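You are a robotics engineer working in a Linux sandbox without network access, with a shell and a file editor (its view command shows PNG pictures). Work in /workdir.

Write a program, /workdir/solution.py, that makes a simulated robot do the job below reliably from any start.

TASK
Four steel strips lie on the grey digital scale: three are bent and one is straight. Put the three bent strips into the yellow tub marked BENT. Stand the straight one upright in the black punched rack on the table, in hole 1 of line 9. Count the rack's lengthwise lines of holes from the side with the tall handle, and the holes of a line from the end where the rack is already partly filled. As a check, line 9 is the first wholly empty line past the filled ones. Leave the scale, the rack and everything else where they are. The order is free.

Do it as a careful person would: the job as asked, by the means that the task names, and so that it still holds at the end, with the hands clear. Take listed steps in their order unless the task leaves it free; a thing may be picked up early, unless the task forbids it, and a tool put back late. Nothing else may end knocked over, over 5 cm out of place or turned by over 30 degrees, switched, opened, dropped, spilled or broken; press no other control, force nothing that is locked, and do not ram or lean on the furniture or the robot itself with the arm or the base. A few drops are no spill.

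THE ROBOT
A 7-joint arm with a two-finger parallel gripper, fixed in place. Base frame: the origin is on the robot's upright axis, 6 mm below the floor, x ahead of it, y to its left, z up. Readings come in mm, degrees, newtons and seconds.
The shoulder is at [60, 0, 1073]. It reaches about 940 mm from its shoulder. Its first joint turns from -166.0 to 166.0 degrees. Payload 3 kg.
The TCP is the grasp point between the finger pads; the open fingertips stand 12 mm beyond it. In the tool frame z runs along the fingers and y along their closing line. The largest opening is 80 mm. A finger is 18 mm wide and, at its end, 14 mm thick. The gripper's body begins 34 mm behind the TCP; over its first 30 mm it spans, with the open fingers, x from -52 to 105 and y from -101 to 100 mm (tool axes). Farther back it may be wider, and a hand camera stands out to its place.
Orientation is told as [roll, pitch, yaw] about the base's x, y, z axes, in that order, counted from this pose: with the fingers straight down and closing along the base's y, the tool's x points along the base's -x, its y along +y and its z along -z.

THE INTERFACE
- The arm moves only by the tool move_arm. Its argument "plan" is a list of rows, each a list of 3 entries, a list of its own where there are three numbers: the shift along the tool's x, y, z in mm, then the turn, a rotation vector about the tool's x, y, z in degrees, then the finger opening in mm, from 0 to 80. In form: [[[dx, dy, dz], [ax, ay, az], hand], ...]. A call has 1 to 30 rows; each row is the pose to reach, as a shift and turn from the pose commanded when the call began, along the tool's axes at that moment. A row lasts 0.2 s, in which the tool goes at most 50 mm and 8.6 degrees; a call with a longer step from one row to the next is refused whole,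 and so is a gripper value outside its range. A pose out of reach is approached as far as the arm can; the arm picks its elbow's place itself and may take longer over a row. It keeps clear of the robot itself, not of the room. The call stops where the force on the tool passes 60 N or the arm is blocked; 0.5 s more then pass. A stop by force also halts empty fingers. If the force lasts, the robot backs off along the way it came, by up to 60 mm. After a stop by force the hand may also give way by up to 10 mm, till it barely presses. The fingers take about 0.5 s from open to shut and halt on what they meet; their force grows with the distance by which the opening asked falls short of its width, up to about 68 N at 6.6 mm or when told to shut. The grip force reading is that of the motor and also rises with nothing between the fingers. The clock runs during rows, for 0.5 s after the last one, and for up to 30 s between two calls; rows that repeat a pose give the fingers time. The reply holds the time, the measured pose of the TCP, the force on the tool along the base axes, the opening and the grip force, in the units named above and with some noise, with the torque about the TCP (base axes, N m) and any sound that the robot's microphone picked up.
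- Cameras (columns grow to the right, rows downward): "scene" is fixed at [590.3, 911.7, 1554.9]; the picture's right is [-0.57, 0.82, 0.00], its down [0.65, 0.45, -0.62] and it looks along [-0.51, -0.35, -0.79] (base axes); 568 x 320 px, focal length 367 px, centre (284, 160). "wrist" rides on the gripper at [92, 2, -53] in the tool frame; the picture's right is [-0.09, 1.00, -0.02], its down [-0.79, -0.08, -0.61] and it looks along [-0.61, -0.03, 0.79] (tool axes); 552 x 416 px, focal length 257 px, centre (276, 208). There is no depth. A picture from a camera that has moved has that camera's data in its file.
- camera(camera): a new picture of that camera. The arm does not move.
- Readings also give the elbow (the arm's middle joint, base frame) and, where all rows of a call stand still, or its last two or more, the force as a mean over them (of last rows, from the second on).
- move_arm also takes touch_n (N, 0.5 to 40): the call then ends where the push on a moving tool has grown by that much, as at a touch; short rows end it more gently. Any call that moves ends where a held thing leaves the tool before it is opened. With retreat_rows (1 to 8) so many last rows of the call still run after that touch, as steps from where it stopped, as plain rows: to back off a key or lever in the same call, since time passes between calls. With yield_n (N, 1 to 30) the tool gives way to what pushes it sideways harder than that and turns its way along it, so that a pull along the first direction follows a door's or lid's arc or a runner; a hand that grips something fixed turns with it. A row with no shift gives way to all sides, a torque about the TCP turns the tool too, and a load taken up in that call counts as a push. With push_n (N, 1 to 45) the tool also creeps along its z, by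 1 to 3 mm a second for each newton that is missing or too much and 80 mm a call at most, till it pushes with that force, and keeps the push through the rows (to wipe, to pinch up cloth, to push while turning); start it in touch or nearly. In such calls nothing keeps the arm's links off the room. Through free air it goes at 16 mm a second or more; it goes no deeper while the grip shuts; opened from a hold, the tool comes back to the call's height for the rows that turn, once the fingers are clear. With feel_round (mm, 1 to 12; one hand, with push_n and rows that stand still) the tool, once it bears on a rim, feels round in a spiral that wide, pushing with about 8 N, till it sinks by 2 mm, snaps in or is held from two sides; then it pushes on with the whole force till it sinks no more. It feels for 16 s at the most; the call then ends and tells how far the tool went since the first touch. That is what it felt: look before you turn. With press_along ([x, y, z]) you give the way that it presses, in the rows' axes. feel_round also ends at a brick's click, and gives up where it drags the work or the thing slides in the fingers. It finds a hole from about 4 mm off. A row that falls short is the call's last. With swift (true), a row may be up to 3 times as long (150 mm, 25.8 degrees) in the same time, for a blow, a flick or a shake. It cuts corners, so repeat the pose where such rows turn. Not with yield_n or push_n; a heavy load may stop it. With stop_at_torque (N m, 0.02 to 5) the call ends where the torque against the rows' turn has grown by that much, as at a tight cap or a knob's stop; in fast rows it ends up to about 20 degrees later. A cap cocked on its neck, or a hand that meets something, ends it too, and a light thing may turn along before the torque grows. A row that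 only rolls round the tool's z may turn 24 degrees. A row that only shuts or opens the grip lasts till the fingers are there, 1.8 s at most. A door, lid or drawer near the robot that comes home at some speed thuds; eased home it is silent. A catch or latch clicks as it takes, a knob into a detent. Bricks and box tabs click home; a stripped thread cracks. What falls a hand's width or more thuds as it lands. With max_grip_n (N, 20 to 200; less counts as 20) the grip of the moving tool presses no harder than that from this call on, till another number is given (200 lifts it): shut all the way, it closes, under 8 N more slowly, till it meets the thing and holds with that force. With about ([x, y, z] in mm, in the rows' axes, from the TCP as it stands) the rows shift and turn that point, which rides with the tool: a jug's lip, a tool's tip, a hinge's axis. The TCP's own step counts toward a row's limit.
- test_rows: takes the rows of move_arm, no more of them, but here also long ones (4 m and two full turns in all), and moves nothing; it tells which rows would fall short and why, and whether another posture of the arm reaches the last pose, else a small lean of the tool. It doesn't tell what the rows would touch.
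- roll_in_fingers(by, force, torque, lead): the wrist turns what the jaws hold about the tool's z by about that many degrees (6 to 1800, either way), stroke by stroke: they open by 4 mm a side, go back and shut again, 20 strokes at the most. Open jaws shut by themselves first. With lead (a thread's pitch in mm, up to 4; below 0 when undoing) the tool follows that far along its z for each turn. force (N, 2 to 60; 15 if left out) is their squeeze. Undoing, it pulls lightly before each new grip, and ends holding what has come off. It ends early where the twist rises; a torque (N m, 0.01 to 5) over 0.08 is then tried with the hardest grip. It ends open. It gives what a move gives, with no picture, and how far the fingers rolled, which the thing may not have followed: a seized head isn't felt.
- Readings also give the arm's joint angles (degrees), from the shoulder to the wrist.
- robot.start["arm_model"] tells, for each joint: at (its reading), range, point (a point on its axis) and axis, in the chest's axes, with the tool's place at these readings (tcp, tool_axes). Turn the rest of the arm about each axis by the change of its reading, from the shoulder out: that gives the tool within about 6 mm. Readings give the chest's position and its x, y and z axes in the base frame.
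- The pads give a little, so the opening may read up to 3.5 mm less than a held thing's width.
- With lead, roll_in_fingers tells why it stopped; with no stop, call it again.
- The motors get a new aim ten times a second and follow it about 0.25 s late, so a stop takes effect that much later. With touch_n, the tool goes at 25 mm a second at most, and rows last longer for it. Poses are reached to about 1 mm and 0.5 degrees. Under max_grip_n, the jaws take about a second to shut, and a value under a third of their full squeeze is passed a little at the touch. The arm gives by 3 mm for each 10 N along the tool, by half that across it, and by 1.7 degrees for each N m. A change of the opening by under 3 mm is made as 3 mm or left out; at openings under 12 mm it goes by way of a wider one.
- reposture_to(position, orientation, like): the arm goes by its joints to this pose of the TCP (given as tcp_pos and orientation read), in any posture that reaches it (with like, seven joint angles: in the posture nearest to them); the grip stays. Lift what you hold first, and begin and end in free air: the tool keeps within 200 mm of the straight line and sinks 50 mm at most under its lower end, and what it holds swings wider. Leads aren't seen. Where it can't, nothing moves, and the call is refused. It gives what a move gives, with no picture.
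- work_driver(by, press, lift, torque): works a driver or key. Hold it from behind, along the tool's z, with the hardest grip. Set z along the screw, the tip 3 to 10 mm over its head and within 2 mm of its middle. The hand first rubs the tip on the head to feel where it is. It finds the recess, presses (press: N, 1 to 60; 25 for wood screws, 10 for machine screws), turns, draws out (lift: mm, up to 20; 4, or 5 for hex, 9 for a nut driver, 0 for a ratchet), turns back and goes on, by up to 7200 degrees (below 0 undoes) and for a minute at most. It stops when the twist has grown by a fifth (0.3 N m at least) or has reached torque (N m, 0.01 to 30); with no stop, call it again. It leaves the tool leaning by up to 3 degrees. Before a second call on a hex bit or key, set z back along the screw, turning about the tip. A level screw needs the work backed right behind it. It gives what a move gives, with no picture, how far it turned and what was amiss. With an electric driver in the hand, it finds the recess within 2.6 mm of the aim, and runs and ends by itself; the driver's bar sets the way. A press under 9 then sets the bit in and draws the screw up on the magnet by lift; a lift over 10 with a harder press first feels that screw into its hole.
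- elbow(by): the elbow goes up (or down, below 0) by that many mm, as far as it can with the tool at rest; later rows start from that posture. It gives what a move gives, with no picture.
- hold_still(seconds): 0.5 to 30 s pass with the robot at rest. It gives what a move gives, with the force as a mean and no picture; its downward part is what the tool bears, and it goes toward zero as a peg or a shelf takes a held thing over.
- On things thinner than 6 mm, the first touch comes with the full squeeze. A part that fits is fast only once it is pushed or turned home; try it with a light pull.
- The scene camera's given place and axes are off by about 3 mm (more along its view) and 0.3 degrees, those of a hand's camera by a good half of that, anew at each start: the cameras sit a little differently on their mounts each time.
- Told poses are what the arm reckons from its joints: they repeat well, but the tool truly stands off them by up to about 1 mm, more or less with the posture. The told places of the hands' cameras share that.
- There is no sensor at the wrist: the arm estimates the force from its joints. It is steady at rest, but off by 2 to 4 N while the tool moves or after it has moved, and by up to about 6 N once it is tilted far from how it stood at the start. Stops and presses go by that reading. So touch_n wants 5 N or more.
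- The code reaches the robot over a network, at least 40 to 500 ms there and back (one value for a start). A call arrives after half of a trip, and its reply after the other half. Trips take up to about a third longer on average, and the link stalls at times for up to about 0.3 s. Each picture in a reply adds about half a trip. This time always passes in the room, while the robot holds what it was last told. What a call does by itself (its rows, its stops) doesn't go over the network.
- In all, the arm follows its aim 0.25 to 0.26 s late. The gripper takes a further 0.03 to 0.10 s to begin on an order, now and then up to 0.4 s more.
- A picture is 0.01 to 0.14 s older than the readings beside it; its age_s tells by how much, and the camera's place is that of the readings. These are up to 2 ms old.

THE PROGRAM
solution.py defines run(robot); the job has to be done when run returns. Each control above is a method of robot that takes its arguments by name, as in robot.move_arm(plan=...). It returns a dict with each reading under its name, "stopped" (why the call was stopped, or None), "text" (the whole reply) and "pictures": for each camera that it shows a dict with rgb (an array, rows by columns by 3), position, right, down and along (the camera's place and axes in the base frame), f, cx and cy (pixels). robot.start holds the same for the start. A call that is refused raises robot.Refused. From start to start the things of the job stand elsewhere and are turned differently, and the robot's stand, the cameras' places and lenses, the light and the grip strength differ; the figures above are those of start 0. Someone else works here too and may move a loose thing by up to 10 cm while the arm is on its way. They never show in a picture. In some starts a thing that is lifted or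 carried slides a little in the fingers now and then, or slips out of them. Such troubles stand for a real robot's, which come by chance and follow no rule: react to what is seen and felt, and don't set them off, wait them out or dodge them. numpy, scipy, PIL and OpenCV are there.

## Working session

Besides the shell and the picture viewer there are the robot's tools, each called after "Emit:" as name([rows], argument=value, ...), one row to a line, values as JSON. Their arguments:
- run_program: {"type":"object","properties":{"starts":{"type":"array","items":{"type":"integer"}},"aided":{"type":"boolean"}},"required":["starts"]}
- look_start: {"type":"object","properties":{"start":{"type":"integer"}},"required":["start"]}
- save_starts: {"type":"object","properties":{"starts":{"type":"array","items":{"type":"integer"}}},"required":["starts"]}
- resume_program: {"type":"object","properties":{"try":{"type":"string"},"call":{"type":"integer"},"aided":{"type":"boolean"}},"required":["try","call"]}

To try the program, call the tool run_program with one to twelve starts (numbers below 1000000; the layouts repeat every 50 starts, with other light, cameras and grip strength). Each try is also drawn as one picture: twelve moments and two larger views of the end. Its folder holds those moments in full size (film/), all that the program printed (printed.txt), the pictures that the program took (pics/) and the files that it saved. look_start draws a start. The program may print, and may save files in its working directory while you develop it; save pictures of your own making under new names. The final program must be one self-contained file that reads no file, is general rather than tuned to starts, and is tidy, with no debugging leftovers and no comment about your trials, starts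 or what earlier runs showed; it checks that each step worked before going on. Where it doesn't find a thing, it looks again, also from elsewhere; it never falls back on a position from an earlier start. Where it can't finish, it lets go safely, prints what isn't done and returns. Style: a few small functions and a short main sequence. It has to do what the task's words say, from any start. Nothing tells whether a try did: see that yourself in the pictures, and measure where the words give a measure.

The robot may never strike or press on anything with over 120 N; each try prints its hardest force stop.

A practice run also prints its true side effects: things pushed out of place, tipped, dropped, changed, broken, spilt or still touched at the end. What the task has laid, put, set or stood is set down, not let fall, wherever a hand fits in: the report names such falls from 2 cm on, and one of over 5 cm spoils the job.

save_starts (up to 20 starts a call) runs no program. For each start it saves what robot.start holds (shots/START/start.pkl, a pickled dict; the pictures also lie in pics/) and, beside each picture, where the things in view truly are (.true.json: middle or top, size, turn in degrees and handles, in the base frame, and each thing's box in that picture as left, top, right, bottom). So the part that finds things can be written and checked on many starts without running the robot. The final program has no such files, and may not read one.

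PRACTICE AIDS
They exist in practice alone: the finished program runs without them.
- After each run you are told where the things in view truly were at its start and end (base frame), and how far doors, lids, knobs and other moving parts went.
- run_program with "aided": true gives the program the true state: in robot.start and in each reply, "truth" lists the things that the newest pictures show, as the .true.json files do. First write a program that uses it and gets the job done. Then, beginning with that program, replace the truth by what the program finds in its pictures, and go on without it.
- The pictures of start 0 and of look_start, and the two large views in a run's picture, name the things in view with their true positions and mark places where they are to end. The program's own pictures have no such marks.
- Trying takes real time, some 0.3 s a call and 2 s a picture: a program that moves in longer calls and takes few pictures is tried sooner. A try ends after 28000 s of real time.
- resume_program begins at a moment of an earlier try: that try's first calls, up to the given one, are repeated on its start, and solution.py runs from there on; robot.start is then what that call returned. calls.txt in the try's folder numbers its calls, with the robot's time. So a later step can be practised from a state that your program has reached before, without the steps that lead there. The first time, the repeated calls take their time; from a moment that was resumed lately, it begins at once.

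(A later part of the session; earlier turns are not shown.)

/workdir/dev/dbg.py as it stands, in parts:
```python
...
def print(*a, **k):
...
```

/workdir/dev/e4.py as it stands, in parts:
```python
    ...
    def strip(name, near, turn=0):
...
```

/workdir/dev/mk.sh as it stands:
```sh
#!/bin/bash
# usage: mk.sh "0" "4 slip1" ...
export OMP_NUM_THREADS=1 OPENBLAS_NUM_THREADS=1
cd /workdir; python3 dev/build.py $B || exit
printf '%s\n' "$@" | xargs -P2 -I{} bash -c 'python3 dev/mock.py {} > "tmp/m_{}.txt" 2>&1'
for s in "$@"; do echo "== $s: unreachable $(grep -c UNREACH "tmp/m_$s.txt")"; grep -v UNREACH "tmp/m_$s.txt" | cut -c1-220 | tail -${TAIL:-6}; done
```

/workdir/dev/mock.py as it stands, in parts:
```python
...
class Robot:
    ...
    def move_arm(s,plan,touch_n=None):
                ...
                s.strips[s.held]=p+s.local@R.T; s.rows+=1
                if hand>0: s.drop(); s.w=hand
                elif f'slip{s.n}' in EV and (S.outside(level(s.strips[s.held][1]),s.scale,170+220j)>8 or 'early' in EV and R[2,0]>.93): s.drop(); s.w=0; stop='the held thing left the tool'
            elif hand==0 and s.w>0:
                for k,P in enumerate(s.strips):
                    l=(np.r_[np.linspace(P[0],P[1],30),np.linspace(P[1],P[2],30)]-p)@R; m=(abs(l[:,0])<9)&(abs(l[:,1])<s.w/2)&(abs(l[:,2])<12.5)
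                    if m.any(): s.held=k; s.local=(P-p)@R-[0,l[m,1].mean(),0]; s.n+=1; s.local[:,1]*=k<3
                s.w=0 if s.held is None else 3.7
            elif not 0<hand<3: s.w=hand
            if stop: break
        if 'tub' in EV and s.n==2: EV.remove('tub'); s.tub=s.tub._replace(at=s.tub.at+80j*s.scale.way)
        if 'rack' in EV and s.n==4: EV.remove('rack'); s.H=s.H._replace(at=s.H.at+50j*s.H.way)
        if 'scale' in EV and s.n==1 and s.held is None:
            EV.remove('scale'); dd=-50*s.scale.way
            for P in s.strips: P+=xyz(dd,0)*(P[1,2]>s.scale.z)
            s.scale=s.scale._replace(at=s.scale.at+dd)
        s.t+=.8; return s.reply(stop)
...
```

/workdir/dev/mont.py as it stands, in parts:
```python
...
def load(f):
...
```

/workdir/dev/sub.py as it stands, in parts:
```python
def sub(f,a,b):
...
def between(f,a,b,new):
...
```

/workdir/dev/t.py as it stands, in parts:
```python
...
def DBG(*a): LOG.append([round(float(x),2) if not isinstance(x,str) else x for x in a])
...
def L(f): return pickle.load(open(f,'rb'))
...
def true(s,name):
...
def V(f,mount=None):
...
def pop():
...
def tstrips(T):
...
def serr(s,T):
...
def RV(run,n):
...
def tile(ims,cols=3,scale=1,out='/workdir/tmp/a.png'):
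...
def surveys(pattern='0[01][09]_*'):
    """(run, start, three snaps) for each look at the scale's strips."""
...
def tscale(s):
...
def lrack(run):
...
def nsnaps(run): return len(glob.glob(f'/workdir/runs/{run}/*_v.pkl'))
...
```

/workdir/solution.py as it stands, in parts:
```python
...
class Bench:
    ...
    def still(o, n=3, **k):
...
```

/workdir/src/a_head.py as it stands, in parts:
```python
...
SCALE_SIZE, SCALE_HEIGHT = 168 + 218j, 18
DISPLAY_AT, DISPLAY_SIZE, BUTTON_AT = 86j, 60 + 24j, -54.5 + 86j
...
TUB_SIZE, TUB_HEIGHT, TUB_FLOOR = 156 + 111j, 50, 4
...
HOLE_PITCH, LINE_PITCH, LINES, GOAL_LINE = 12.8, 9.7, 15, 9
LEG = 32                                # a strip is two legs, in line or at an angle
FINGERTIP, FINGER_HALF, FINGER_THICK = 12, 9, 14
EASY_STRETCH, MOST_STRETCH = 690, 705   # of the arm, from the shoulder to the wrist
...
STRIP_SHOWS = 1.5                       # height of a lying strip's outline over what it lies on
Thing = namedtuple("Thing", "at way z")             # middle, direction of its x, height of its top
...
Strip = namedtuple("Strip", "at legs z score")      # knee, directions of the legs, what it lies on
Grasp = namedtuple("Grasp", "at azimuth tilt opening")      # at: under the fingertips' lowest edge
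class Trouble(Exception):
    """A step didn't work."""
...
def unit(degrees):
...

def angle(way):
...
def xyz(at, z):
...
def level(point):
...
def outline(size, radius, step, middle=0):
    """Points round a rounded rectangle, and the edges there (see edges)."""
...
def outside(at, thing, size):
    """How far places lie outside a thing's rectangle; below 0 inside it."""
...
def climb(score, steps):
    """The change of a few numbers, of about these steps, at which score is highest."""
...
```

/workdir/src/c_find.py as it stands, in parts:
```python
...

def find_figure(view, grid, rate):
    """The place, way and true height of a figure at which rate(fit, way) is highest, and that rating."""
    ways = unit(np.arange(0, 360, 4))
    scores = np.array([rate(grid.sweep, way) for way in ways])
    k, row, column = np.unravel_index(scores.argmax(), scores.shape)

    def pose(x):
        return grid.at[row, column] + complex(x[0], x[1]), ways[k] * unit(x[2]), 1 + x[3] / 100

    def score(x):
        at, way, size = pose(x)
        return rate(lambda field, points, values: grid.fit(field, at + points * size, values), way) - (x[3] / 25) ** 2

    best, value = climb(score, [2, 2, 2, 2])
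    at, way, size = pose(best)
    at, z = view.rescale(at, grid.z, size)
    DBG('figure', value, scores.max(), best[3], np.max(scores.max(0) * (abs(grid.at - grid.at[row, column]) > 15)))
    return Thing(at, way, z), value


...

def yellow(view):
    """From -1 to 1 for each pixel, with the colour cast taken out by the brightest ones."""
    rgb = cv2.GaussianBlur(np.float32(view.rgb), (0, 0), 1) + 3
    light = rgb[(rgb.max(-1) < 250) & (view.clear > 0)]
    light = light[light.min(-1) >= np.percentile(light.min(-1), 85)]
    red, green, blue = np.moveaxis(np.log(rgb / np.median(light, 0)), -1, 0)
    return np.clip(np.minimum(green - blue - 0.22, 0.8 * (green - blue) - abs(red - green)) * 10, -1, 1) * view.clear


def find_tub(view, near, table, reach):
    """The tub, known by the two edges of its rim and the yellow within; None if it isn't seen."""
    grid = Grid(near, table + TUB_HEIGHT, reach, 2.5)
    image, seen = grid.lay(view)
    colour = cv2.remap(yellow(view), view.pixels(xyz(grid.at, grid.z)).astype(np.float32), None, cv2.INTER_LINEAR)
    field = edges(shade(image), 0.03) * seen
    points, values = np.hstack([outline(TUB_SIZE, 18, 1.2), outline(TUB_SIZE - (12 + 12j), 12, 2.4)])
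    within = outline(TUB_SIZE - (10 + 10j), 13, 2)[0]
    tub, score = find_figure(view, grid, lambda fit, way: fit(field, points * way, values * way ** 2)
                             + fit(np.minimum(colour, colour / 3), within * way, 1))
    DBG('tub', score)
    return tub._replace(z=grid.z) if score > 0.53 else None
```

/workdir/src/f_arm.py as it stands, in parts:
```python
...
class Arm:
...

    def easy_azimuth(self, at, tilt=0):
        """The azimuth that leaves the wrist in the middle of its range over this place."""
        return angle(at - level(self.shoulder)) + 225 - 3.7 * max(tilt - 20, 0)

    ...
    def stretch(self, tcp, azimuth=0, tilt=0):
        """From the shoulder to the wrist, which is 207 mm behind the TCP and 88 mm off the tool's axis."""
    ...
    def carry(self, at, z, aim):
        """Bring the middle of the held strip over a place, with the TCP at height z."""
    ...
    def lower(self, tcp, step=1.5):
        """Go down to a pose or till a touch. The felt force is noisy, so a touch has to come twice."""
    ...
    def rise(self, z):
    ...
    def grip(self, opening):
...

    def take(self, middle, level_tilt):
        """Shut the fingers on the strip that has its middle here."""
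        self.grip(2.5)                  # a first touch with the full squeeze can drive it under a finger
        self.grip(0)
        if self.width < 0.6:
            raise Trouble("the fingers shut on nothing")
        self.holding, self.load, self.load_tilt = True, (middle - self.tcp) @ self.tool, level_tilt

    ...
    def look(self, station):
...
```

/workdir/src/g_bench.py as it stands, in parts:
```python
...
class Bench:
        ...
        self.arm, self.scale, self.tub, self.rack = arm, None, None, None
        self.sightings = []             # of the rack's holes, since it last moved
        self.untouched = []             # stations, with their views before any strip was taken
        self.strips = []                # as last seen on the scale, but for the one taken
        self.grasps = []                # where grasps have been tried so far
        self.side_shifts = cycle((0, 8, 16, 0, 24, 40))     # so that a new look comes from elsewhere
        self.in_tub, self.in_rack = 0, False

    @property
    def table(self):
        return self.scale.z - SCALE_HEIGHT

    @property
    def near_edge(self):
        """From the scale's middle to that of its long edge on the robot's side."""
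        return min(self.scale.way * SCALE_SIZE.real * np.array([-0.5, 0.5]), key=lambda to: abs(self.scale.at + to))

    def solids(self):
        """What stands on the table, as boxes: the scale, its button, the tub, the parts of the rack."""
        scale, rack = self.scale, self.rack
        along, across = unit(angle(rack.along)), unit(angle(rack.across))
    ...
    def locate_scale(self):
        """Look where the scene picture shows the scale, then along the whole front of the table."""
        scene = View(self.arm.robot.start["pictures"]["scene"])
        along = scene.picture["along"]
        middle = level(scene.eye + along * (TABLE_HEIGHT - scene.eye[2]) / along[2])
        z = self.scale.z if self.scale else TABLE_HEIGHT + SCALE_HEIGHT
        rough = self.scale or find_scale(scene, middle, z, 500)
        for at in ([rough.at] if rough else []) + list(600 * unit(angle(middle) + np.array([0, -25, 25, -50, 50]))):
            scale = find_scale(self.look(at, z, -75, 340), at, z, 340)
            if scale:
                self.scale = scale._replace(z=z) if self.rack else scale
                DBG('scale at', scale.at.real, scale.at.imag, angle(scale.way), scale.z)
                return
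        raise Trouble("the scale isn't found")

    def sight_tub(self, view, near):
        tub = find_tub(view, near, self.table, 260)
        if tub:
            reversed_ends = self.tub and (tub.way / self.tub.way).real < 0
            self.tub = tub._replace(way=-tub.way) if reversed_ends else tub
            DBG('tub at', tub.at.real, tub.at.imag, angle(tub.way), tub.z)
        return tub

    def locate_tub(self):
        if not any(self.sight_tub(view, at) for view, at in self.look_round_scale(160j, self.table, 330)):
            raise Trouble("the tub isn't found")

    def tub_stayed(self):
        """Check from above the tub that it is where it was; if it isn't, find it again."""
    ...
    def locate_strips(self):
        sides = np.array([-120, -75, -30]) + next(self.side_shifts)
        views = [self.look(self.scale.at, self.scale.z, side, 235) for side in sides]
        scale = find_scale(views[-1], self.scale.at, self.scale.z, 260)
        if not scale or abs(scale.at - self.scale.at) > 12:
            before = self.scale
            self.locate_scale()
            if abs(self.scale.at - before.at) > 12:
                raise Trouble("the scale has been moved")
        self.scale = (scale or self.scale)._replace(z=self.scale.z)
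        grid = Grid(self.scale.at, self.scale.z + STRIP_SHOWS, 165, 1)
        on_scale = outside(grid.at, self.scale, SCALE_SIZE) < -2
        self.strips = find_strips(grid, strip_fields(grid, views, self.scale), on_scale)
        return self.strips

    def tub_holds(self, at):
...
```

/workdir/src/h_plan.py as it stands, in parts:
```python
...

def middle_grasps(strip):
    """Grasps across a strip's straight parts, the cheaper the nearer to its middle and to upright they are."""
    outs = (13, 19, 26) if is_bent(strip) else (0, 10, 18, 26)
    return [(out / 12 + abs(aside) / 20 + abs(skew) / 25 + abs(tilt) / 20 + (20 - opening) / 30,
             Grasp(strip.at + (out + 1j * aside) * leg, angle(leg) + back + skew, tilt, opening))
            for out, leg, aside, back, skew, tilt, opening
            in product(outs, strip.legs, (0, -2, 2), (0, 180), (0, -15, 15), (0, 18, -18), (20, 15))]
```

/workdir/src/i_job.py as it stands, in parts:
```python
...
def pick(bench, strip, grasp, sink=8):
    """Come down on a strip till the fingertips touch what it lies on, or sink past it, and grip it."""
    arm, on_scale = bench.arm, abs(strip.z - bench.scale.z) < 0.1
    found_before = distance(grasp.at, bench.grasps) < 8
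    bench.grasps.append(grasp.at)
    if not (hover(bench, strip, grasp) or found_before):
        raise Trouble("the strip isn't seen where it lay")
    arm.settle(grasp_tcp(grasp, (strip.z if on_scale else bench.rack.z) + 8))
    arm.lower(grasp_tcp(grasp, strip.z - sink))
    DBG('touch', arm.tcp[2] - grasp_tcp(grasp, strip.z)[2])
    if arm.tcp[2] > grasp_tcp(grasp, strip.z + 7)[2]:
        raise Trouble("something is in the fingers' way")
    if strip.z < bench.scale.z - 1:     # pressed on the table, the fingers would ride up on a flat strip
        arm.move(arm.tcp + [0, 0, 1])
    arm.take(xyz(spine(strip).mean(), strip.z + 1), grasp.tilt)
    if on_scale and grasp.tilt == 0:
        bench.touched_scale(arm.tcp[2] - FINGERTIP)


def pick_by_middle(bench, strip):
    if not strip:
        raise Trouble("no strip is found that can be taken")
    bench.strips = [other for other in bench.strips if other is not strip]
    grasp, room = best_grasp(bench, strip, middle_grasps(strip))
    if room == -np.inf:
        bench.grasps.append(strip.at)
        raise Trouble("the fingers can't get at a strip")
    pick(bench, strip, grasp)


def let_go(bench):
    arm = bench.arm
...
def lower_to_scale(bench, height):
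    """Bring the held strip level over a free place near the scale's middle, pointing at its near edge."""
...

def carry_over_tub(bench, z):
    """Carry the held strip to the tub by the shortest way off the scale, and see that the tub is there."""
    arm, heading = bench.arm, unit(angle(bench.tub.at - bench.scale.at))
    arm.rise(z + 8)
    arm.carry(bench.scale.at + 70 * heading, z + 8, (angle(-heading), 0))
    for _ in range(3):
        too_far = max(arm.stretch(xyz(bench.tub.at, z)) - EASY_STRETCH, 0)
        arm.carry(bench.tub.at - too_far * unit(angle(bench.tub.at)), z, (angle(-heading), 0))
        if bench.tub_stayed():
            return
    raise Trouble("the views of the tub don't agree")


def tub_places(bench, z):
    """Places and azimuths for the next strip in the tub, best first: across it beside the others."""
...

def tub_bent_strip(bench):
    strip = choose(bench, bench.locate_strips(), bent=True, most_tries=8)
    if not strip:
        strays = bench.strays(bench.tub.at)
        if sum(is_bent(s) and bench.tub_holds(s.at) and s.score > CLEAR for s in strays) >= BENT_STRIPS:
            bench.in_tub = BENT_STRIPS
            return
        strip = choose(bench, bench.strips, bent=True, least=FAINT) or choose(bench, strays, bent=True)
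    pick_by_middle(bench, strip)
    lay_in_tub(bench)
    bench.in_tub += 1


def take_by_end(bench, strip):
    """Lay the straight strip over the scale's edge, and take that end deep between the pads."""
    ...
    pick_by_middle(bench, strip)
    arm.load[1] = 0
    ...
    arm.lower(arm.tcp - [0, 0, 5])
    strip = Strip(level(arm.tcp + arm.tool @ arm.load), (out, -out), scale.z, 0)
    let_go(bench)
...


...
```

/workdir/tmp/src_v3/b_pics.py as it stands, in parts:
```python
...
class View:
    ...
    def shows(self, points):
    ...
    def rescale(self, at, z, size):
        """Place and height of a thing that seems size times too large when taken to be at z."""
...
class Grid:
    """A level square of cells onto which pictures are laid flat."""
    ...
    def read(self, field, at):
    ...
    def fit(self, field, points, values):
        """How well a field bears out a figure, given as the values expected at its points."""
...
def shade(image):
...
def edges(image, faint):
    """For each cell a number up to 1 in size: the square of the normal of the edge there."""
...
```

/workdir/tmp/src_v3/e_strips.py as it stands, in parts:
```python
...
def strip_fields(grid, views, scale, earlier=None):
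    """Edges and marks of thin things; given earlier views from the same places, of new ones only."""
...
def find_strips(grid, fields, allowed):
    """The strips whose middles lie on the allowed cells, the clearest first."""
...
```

```bash
cd /workdir && sed 's/still(2.5); arm.rise(830)/still(2.5); still(0); arm.rise(830)/' runs/027_start27/solution.py > solution.py; grep -c "still(2.5); still(0)" solution.py
```

```text
1
```

Emit:
run_program(starts=[27], aided=true)

```text
start 27: the program crashed; ended at 205 s after 112 calls; force stops 1, the hardest at 60 N; side effects: none; picture: runs/029_start27/film.png
truly, at the start (base frame, mm): fallen strip middle [513.0, 253.0, 765.0], turned -82.0 degrees; next free hole in row nine top [711.0, 242.0, 753.0], turned 4.0 degrees; bent strip middle [517.0, 191.0, 765.0], turned 46.0 degrees; reject tub middle [469.0, 504.0, 771.0], turned 96.0 degrees; bent strip middle [468.0, 253.0, 765.0], turned 26.0 degrees; bent strip middle [586.0, 273.0, 765.0], turned 18.0 degrees; digital scale middle [522.0, 268.0, 755.0], turned -164.0 degrees; digital scale tare button middle [445.0, 335.0, 765.0], slid to -0.0 (shut 0.0, open 2.0); steel strip middle [636.0, 304.0, 752.0], turned 127.0 degrees; steel strip middle [638.0, 296.0, 747.0], turned 124.0 degrees; steel strip middle [642.0, 301.0, 748.0], turned 137.0 degrees; steel strip middle [651.0, 312.0, 751.0], turned 132.0 degrees; steel strip middle [646.0, 318.0, 750.0], turned 158.0 degrees; steel strip middle [648.0, 314.0, 748.0], turned 125.0 degrees; steel strip middle [661.0, 307.0, 752.0], turned 125.0 degrees; steel strip middle [724.0, 261.0, 785.0], turned -28.0 degrees
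truly, at the end (base frame, mm): fallen strip middle [593.0, 452.0, 747.0], turned -24.0 degrees; bent strip middle [518.0, 191.0, 765.0], turned 46.0 degrees; reject tub middle [465.0, 504.0, 771.0], turned 94.0 degrees; bent strip middle [468.0, 253.0, 765.0], turned 26.0 degrees; bent strip middle [587.0, 274.0, 765.0], turned 18.0 degrees; steel strip middle [622.0, 409.0, 747.0], turned 175.0 degrees; steel strip middle [676.0, 456.0, 747.0], turned 51.0 degrees; steel strip middle [693.0, 474.0, 749.0], turned 60.0 degrees; steel strip middle [660.0, 371.0, 747.0], turned 153.0 degrees; steel strip middle [646.0, 341.0, 749.0], turned 137.0 degrees; steel strip middle [639.0, 337.0, 747.0], turned 148.0 degrees; steel strip middle [665.0, 549.0, 747.0], turned -91.0 degrees; steel strip middle [660.0, 338.0, 750.0], turned 137.0 degrees; steel strip middle [698.0, 527.0, 747.0], turned 56.0 degrees; steel strip middle [692.0, 536.0, 747.0], turned 56.0 degrees; steel strip middle [711.0, 514.0, 748.0], turned 40.0 degrees
truly, parts that move: digital scale tare button slides from 0 (shut) to 2 (open) mm: -0 at the start, -0 to -0 on the way, -0 at the end
scale touch -0.20000000000004547
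0 3 0 touch 1.4 1.4 3.4/0.0 F2.4  | 3.4/0.0 F0.1  (747.0, 0)
0 3 2 touch 1.3 1.3 2.6/1.2 F4.0  | 2.4/0.0 F0.3  (747.0, 0)
10 3 0 touch 1.3 1.3 5.0/0.1 F-1.4 stopped in row 1: the force on the tool passed its limit at 60 N (the readings are from after the stop); the commanded pose is now the measured one | 2.4/0.0 F0.6  (747.0, 0)
10 3 2 touch 1.3 1.3 2.9/0.1 F5.3  | 2.9/0.1 F-0.8  (747.0, 0)
0 2.5 4 touch 1.2 1.1 2.2/0.3 F11.0  | 2.2/0.2 F-0.7  (747.0, 0)
25 3 2 touch 1.2 1.2 2.4/0.0 F6.2  | 2.4/0.0 F0.0  (747.0, 0)
10 2.5 4 touch 1.4 1.4 2.6/1.2 F7.6  | 2.4/0.0 F-0.1  (747.0, 0)
Traceback (most recent call last):
  File "solution.py", line 1196, in run
    raise RuntimeError('end of experiment')
RuntimeError: end of experiment
```

```bash
cd /workdir && python3 - <<'E'
exec(open('dev/sub.py').read())
sub('a_head.py','LEG = 32                                # a strip','LEG, STRIP_WIDTH = 32, 5                # a strip')
between('h_plan.py','def middle_grasps',None,'''def middle_grasps(strip, azimuth):
    """Grasps across a strip, the cheaper the nearer they are to its middle, to upright and to this azimuth."""
    holds = [(0, unit(angle(strip.legs[0] - strip.legs[1])))] + list(product((10, 18, 26), strip.legs))
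    knee = strip.at + 2 * sum(strip.legs)
    return [(out / 12 + abs(aside) / 20 + abs(skew) / 25 + abs(tilt) / 20 + (20 - opening) / 30
             + abs(angle(end * way / unit(azimuth))) / 250,
             Grasp((strip.at + out * way if out else knee) + 1j * aside * way, angle(end * way) + skew, tilt, opening))
            for (out, way), aside, end, skew, tilt, opening
            in product(holds, (0, -2, 2), (1, -1), (0, -15, 15), (0, 18, -18), (20, 15))]


def off_knee(strip, grasp):
    """How far along a strip a grasp is from its middle."""
    return abs(((grasp.at - strip.at) / unit(grasp.azimuth)).real)


def gripped_width(strip, grasp):
    slope = abs(sum(strip.legs) / (strip.legs[0] - strip.legs[1]))
    return STRIP_WIDTH + slope * max(FINGER_HALF - off_knee(strip, grasp), 0)


''')
between('f_arm.py','    def take(self','        self.grip(0)\n        if','''    def take(self, middle, level_tilt, width=STRIP_WIDTH):
        """Shut the fingers on the strip that has its middle here."""
        self.grip(width - 2.5)          # a first touch with the full squeeze can drive it under a finger
''')
sub('i_job.py','strip.z + 1), grasp.tilt)','strip.z + 1), grasp.tilt, gripped_width(strip, grasp))')
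sub('i_job.py','def pick_by_middle(bench, strip):','def pick_by_middle(bench, strip, azimuth):\n    """Take a strip as near to its middle as there is room. True if the grip is there, and upright."""')
sub('i_job.py','middle_grasps(strip))','middle_grasps(strip, azimuth))')
sub('i_job.py','''    pick(bench, strip, grasp)

''','''    pick(bench, strip, grasp)
    return off_knee(strip, grasp) < 4 and grasp.tilt == 0

''')
sub('i_job.py','''    pick_by_middle(bench, strip)
    arm.load[1] = 0''','''    pick_by_middle(bench, strip, angle(out))
    arm.load[1] = 0''')
between('i_job.py','def carry_over_tub','def tub_bent_strip','''def tub_places(bench):
    """Places for the next strip in the tub, best first: beside the others, and within reach."""
    places = bench.tub.at + bench.tub.way * np.roll([-24, 0, 24], -bench.in_tub)
    return sorted(places, key=lambda at: max(bench.arm.stretch(xyz(at, bench.table + 23)), MOST_STRETCH))


def carry_over_tub(bench, z):
    """Carry the held strip to the tub by the shortest way off the scale, and see that the tub is there."""
    arm, aim = bench.arm, bench.arm.aim
    arm.rise(z + 8)
    arm.carry(bench.scale.at + 70 * unit(angle(bench.tub.at - bench.scale.at)), z + 8, aim)
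    for _ in range(3):
        arm.carry(tub_places(bench)[0], z, aim)
        if bench.tub_stayed():
            return
    raise Trouble("the views of the tub don't agree")


def lay_in_tub(bench):
    arm = bench.arm
    over_rim, over_floor = bench.table + FINGERTIP + np.array([TUB_HEIGHT + 4, TUB_FLOOR + 7])
    carry_over_tub(bench, over_rim)
    for at in tub_places(bench):
        if abs(at - arm.load_at) > 6:
            arm.carry(at, over_rim, arm.aim)
        arm.lower(xyz(level(arm.tcp), over_floor), step=4)
        if arm.tcp[2] < over_floor + 20:
            break
        arm.rise(over_rim)
    else:
        raise Trouble("the hand doesn't get down into the tub")
    let_go(bench)
    if not bench.tub_stayed() and not bench.tub_holds(at):
        raise Trouble("the tub isn't where the strip was laid")


''')
sub('i_job.py','''    pick_by_middle(bench, strip)
    lay_in_tub(bench)
    bench.in_tub += 1
''','''    if pick_by_middle(bench, strip, bench.arm.easy_azimuth(bench.tub.at)):
        lay_in_tub(bench)
        bench.in_tub += 1
    else:                               # held by a leg, it tends to roll out: move it to where there is room
        lower_to_scale(bench, 2)
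        let_go(bench)
''')
sub('i_job.py','Strip(level(arm.tcp + arm.tool @ arm.load), (out','Strip(arm.load_at, (out')
sub('f_arm.py','''    def easy_azimuth(self''','''    @property
    def load_at(self):
        return level(self.tcp + self.tool @ self.load)

    def easy_azimuth(self''')
# scale from several views
between('c_find.py','def find_figure','def yellow','''def find_figure(grid, rate):
    """Where rate(fit, way) of a figure is highest: its place, its way with its size as length, the rating."""
    ways = unit(np.arange(0, 360, 3))
    scores = np.array([rate(grid.sweep, way) for way in ways])
    k, row, column = np.unravel_index(scores.argmax(), scores.shape)

    def pose(x):
        return grid.at[row, column] + complex(x[0], x[1]), ways[k] * unit(x[2]), 1 + x[3] / 100

    def score(x):
        at, way, size = pose(x)
        return rate(lambda field, points, values: grid.fit(field, at + points * size, values), way) - (x[3] / 25) ** 2

    best, value = climb(score, [2, 2, 2, 2])
    at, way, size = pose(best)
    DBG('figure', value, scores.max(), best[3], np.max(scores.max(0) * (abs(grid.at - grid.at[row, column]) > 7)))
    return at, way * size, value


def find_scale(views, near, z, reach):
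    """The scale, known by its outline, its display and its plain top; None if it isn't seen.

    With a single view, z may be a guess: the height is then told by how large the scale seems.
    """
    grid = Grid(near, z, reach, 2.5)
    field = np.mean([edges(shade(image), 0.02) * seen for image, seen in map(grid.lay, views)], 0)
    rough = cv2.blur(abs(field), (45, 45))
    points, values = np.hstack([outline(SCALE_SIZE, 18, 2), outline(DISPLAY_SIZE, 1, 1, DISPLAY_AT)])
    at, way, score = find_figure(grid, lambda fit, way: fit(field, points * way, values * way ** 2)
                                 - fit(rough, np.zeros(1), 0.5))
    if len(views) == 1:
        (at, z), way = views[0].rescale(at, z, abs(way)), way / abs(way)
    DBG('scale', score)
    return Thing(at, way, z) if score > 0.35 else None


''')
between('c_find.py','    tub, score = find_figure',None,'''    at, way, score = find_figure(grid, lambda fit, way: fit(field, points * way, values * way ** 2)
                                 + fit(np.minimum(colour, colour / 3), within * way, 1))
    DBG('tub', score)
    return Thing(view.rescale(at, grid.z, abs(way))[0], way / abs(way), grid.z), score


''')
sub('c_find.py','and the yellow within; None if it isn\'t seen."""','and the yellow within; and how plainly it shows."""')
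between('g_bench.py','    def sight_tub','    def locate_tub','''    def sight_tub(self, view, near):
        """Take the tub's place from a view. A part of it is enough to bear out the known place."""
        tub, score = find_tub(view, near, self.table, 260)
        seen = score > (0.4 if self.tub and abs(tub.at - self.tub.at) < 8 else 0.53)
        if seen:
            reversed_ends = self.tub and (tub.way / self.tub.way).real < 0
            self.tub = tub._replace(way=-tub.way) if reversed_ends else tub
            DBG('tub at', tub.at.real, tub.at.imag, angle(tub.way), tub.z)
        return seen

''')
sub('g_bench.py','find_scale(scene, middle','find_scale([scene], middle')
sub('g_bench.py','find_scale(self.look(at, z, -75, 340), at','find_scale([self.look(at, z, -75, 340)], at')
sub('g_bench.py','find_scale(views[-1], self','find_scale(views, self')
E
cat > tmp/ts.py <<'E'
exec(open('dev/t.py').read())
import collections
R=collections.defaultdict(list)
for r,s,ns in surveys('0[012][0-46-9]_*'):
    if len(R[r])>=5 or r.startswith('011'): continue
    l=[l for l in open(f'runs/{r}/log.txt') if 'scale at' in l][0].split(); at=complex(float(l[2]),float(l[3]))
    vs=[RV(r,n) for n in ns]; m=RV(r,nsnaps(r)-1).mount
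    for v in vs: v.mount=m
    z=lrack(r).z-32; pop(); f=find_scale(vs,at,z,260); lg=pop()[0]
    try: t=tscale(s).at
    except Exception: t=at
    R[r].append((lg[1],lg[2]-lg[4],lg[3],abs(f.at-t) if f else 99))
for r,x in R.items():
    if x: x=np.array(x); print(r,'score',x[:,0].min(),'margin',x[:,1].min().round(2),'size',x[:,2].min(),x[:,2].max(),'err',x[:,3].max().round(1))
E
python3 tmp/ts.py
```

```text
009_start0 score 0.56 margin 0.15 size 0.13 1.02 err 3.4
009_start27 score 0.48 margin 0.13 size -0.63 -0.38 err 1.0
009_start59 score 0.58 margin 0.12 size 0.5 0.75 err 2.1
010_start104 score 0.59 margin 0.17 size -0.41 -0.23 err 2.8
010_start109 score 0.61 margin 0.12 size -0.31 0.25 err 1.7
010_start118 score 0.65 margin 0.25 size -0.08 0.01 err 1.4
010_start127 score 0.48 margin 0.13 size 0.75 0.91 err 2.3
010_start140 score 0.74 margin 0.27 size -0.37 -0.23 err 1.7
010_start147 score 0.66 margin 0.27 size -0.43 -0.36 err 0.9
010_start150 score 0.59 margin 0.18 size -0.11 -0.05 err 1.1
010_start154 score 0.6 margin 0.17 size -0.59 -0.41 err 3.7
016_start1 score 0.65 margin 0.15 size -1.29 0.29 err 2.6
016_start2 score 0.6 margin 0.16 size -0.0 0.74 err 3.1
017_start109 score 0.6 margin 0.14 size -0.03 0.41 err 1.8
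017_start2 score 0.61 margin 0.16 size -0.17 0.59 err 3.9
018_start5 score 0.59 margin 0.11 size -0.25 0.15 err 2.6
024_start11 score 0.67 margin 0.2 size -0.75 -0.64 err 2.0
024_start12 score 0.63 margin 0.17 size 0.13 0.38 err 1.7
024_start7 score 0.45 margin 0.14 size -0.44 -0.34 err 1.9
026_start16 score 0.56 margin 0.12 size 0.08 0.43 err 3.3
026_start17 score 0.57 margin 0.2 size -0.47 -0.24 err 4.2
026_start20 score 0.46 margin 0.05 size -0.16 0.26 err 8.8
026_start57 score 0.64 margin 0.22 size -0.29 -0.17 err 1.7
```

```bash
cd /workdir && python3 - <<'E'
exec(open('dev/t.py').read())
print([np.round(find_scale([RV(r,n) for n in ns],221+597j,760.4,260).at-(220.4+597.5j)).item() for r,s,ns in surveys('026_start20')])
E
sed -i 's/elif not 0<hand<3: s.w=hand/elif not 0<hand<9: s.w=hand/' dev/mock.py; TAIL=3 dev/mk.sh 0 9 "18 tub" "47 scale" 27 1
```

```text
[(-0-2j), (1-1j), (1-1j), -1j, -1j, (1-1j), (1-1j), -1j, (1-1j), -1j, -1j, -1j, -1j]
1191 lines
== 0: unreachable 0
end 3 True (389.1+731.1j) 805.8 touch -0.01|touch 0.0|touch 0.0|touch 0.0|touch -4.95|depth -1.0 0.0 41.41 25
0 t 210 tub [True, True, True, False] hole 0.4
== 9: unreachable 0
end 3 True (286.1+731.1j) 800.7 touch -0.0|touch 0.0|touch 0.0|touch 0.0|touch 0.0|touch -5.05|depth -1.0 0.0 42.16 28
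9 t 230 tub [True, True, True, False] hole 0.3
== 18 tub: unreachable 0
end 3 True (346.2+738j) 801.8 touch 0.1|touch 0.0|touch 0.0|touch 0.0|touch -4.95|depth -1.0 0.0 42.92 27
18 t 203 tub [False, True, True, False] hole 0.5
== 47 scale: unreachable 22
A step didn't work: the scale has been moved.
end 3 True (318.1+684.1j) 801.9 touch -0.09|touch 0.0|touch 0.0|touch 0.0|touch -4.95|depth -1.0 0.0 45.03 27
47 t 201 tub [True, True, True, False] hole 0.4
== 27: unreachable 0
end 3 True (711.1+242j) 795.8 touch 0.01|touch 0.0|touch 0.0|touch 0.0|touch -4.95|depth -1.0 0.0 44.99 25
27 t 190 tub [True, True, True, False] hole 0.4
== 1: unreachable 0
Not done: only 2 of the 3 bent strips are known to be in the tub.
end 2 True (770.2+240j) 805.9 touch -0.01|touch 0.0|touch 0.0|touch -4.95|depth -1.0 0.0 43.18 92
1 t 248 tub [True, True, False, False] hole 0.3
```

```bash
cd /workdir && cat "tmp/m_1.txt" | cut -c1-200 | head -20; head -8 dev/mock.py | cut -c1-250; python3 dev/mock.py 1 >/dev/null; ls tmp/*/log.txt tmp/log.txt log.txt 2>/dev/null
```

```text
A step didn't work: no strip is found that can be taken.
A step didn't work: no strip is found that can be taken.
A step didn't work: no strip is found that can be taken.
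A step didn't work: no strip is found that can be taken.
A step didn't work: no strip is found that can be taken.
Not done: only 2 of the 3 bent strips are known to be in the tub.
end 2 True (770.2+240j) 805.9 touch -0.01|touch 0.0|touch 0.0|touch -4.95|depth -1.0 0.0 43.18 92
1 t 248 tub [True, True, False, False] hole 0.3
import sys, os, json, pickle, importlib.util, numpy as np, cv2
cv2.setNumThreads(1)
from scipy.spatial.transform import Rotation as Rot
start=int(sys.argv[1]); EV=sys.argv[2:]; d=f'/workdir/tmp/mock{start}'; os.makedirs(d,exist_ok=True); os.chdir(d); os.system('rm -f *.pkl')
sp=importlib.util.spec_from_file_location('s','/workdir/solution.py'); S=importlib.util.module_from_spec(sp); sp.loader.exec_module(S)
exec(open('/workdir/dev/kin.py').read())
unit,xyz,level,angle,Thing=S.unit,S.xyz,S.level,S.angle,S.Thing
class Robot:
tmp/mock0/log.txt
tmp/mock1/log.txt
tmp/mock18/log.txt
tmp/mock27/log.txt
tmp/mock4/log.txt
tmp/mock40/log.txt
tmp/mock47/log.txt
tmp/mock7/log.txt
tmp/mock9/log.txt
```

```bash
cd /workdir && grep "strips" tmp/mock1/log.txt | head -5; grep -h "strips " runs/016_start1/log.txt runs/017_start2/log.txt | cut -c1-120; python3 - <<'E'
exec(open('dev/t.py').read())
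ims=[]
for f in ('tmp/mock1/08_v.pkl','runs/016_start1/08_v.pkl','runs/016_start2/08_v.pkl'):
    ims.append(V(f).rgb[:330,60:490,::-1])
tile(ims,3,1)
E
```

```text
   strips S0.90@562+212j B0.91@599+277j B0.88@627+166j S0.45@511+264j S0.10@497+212j
   strips S0.90@561+211j B0.88@627+166j S0.45@511+264j S0.10@497+212j
   strips S0.91@561+211j S0.30@512+266j S0.10@497+212j
   strips
   strips
   strips S0.83@562+209j B0.79@601+275j B0.44@629+165j B0.33@504+253j B0.22@573+345j
   strips S0.84@562+210j B0.49@627+164j B0.33@504+252j
   strips S0.78@561+210j B0.32@504+254j
   strips B0.56@597+439j B0.54@561+437j
   strips S0.83@561+210j
   strips S0.68@259+602j B0.69@173+519j B0.64@275+552j S0.28@265+643j
   strips S0.75@258+602j B0.51@273+551j S0.25@264+643j
   strips S0.68@259+601j S0.25@265+643j
   strips B0.56@87+711j B0.57@72+688j
   strips S0.71@259+601j B0.36@266+648j
   strips S0.69@260+604j
   strips S0.77@230+567j
```

View /workdir/tmp/a.png

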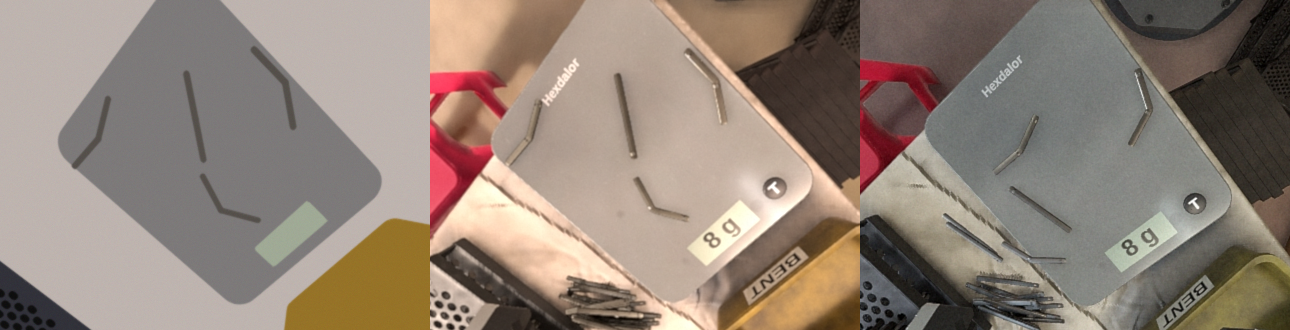

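Emit:
save_starts(starts=[11,12,16,17,20,57])

```text
shots/11: start.pkl, pics/000_scene.true.json, pics/000_wrist.true.json
shots/12: start.pkl, pics/000_scene.true.json, pics/000_wrist.true.json
shots/16: start.pkl, pics/000_scene.true.json, pics/000_wrist.true.json
shots/17: start.pkl, pics/000_scene.true.json, pics/000_wrist.true.json
shots/20: start.pkl, pics/000_scene.true.json, pics/000_wrist.true.json
shots/57: start.pkl, pics/000_scene.true.json, pics/000_wrist.true.json
```

```bash
cd /workdir && cat > tmp/prep.py <<'E'
exec(open('dev/t.py').read())
def alltruth(s):
    T={}
    for f in glob.glob('shots/*/pics/*.true.json'):
        if int(f.split('/')[1])%50==s%50:
            for t in json.load(open(f))['things']: T[(t['name'],tuple(np.round(np.array(t.get('centre',[0]))/5)))]=t
    out=[]
    for x in tstrips(T.values()):
        if all(abs(x.at-o.at)>5 for o in out): out.append(x)
    return out
import collections
C=collections.Counter(); D=[]
for r,s,ns in surveys('0[012][0-46-9]_*'):
    C[r]+=1
    lim={'026_start20':1,'024_start12':1,'010_start154':1,'017_start109':1,'009_start59':3}.get(r,4 if s%50 in(1,2) or s in (16,17,11,57) else 2)
    if C[r]>lim or r.startswith('011'): continue
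    l=[l for l in open(f'runs/{r}/log.txt') if 'scale at' in l][0].split(); at=complex(float(l[2]),float(l[3]))
    vs=[RV(r,n) for n in ns]; m=RV(r,nsnaps(r)-1).mount
    for v in vs: v.mount=m
    D.append((r,ns,m,tuple(find_scale(vs,at,lrack(r).z-32,260)),[tuple(x) for x in alltruth(s)]))
pickle.dump(D,open('tmp/surv.pkl','wb')); print(len(D),[(d[0],len(d[4])) for d in D if len(d[4])!=4])
E
python3 tmp/prep.py
cat > tmp/ev.py <<'E'
exec(open('dev/t.py').read())
from multiprocessing import Pool
cv2.setNumThreads(1)
def one(d):
    r,ns,m,sc,T=d; sc=Thing(*sc); T=[Strip(*t) for t in T]; vs=[RV(r,n) for n in ns]
    for v in vs: v.mount=m
    grid=Grid(sc.at,sc.z+STRIP_SHOWS,165,1)
    return [(round(s.score,2),r[4:],ns[0],serr(s,T),np.round((s.at-sc.at)/sc.way).item()) for s in find_strips(grid,strip_fields(grid,vs,sc),outside(grid.at,sc,SCALE_SIZE)<-2)]
A=sum(Pool(2).map(one,L('tmp/surv.pkl')),[])
good=sorted(a for a in A if 'FALSE' not in a[3]); bad=sorted((a for a in A if 'FALSE' in a[3]),key=lambda a:-a[0])
print(len(good),'found; wrong kind',sum('!!' in a[3] for a in good))
for a in good[:9]: print(*a[1:])
print('false',[(a[0],a[1],a[4]) for a in bad[:6]])
E
OMP_NUM_THREADS=1 python3 tmp/ev.py | sed 's/np.float64//g'
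```

```text
57 []
172 found; wrong kind 8
start1 12 B 0.13 d(-1.2,2.8) a16.8 (-77-2j)
start2 12 S!! 0.23 d(3.5,6.4) a18.6 (81+38j)
start2 24 S!! 0.23 d(0.1,7.3) a18.7 (82+36j)
start2 18 S!! 0.24 d(3.0,6.8) a17.9 (80+39j)
start2 24 S!! 0.25 d(2.6,5.5) a17.6 (80+39j)
start2 6 S!! 0.26 d(-0.2,6.5) a17.3 (82+36j)
start2 12 S!! 0.27 d(3.5,5.6) a17.9 (80+39j)
start2 6 S!! 0.28 d(3.5,5.9) a18.6 (80+39j)
start2 18 S!! 0.28 d(2.3,5.8) a18.4 (80+39j)
false [((0.32), 'start1', (-72+7j)), ((0.3), 'start59', (17+1j)), ((0.3), 'start59', (16-1j)), ((0.27), 'start1', (-73+6j)), ((0.24), 'start1', (-0+99j)), ((0.24), 'start16', (-1+99j))]
```

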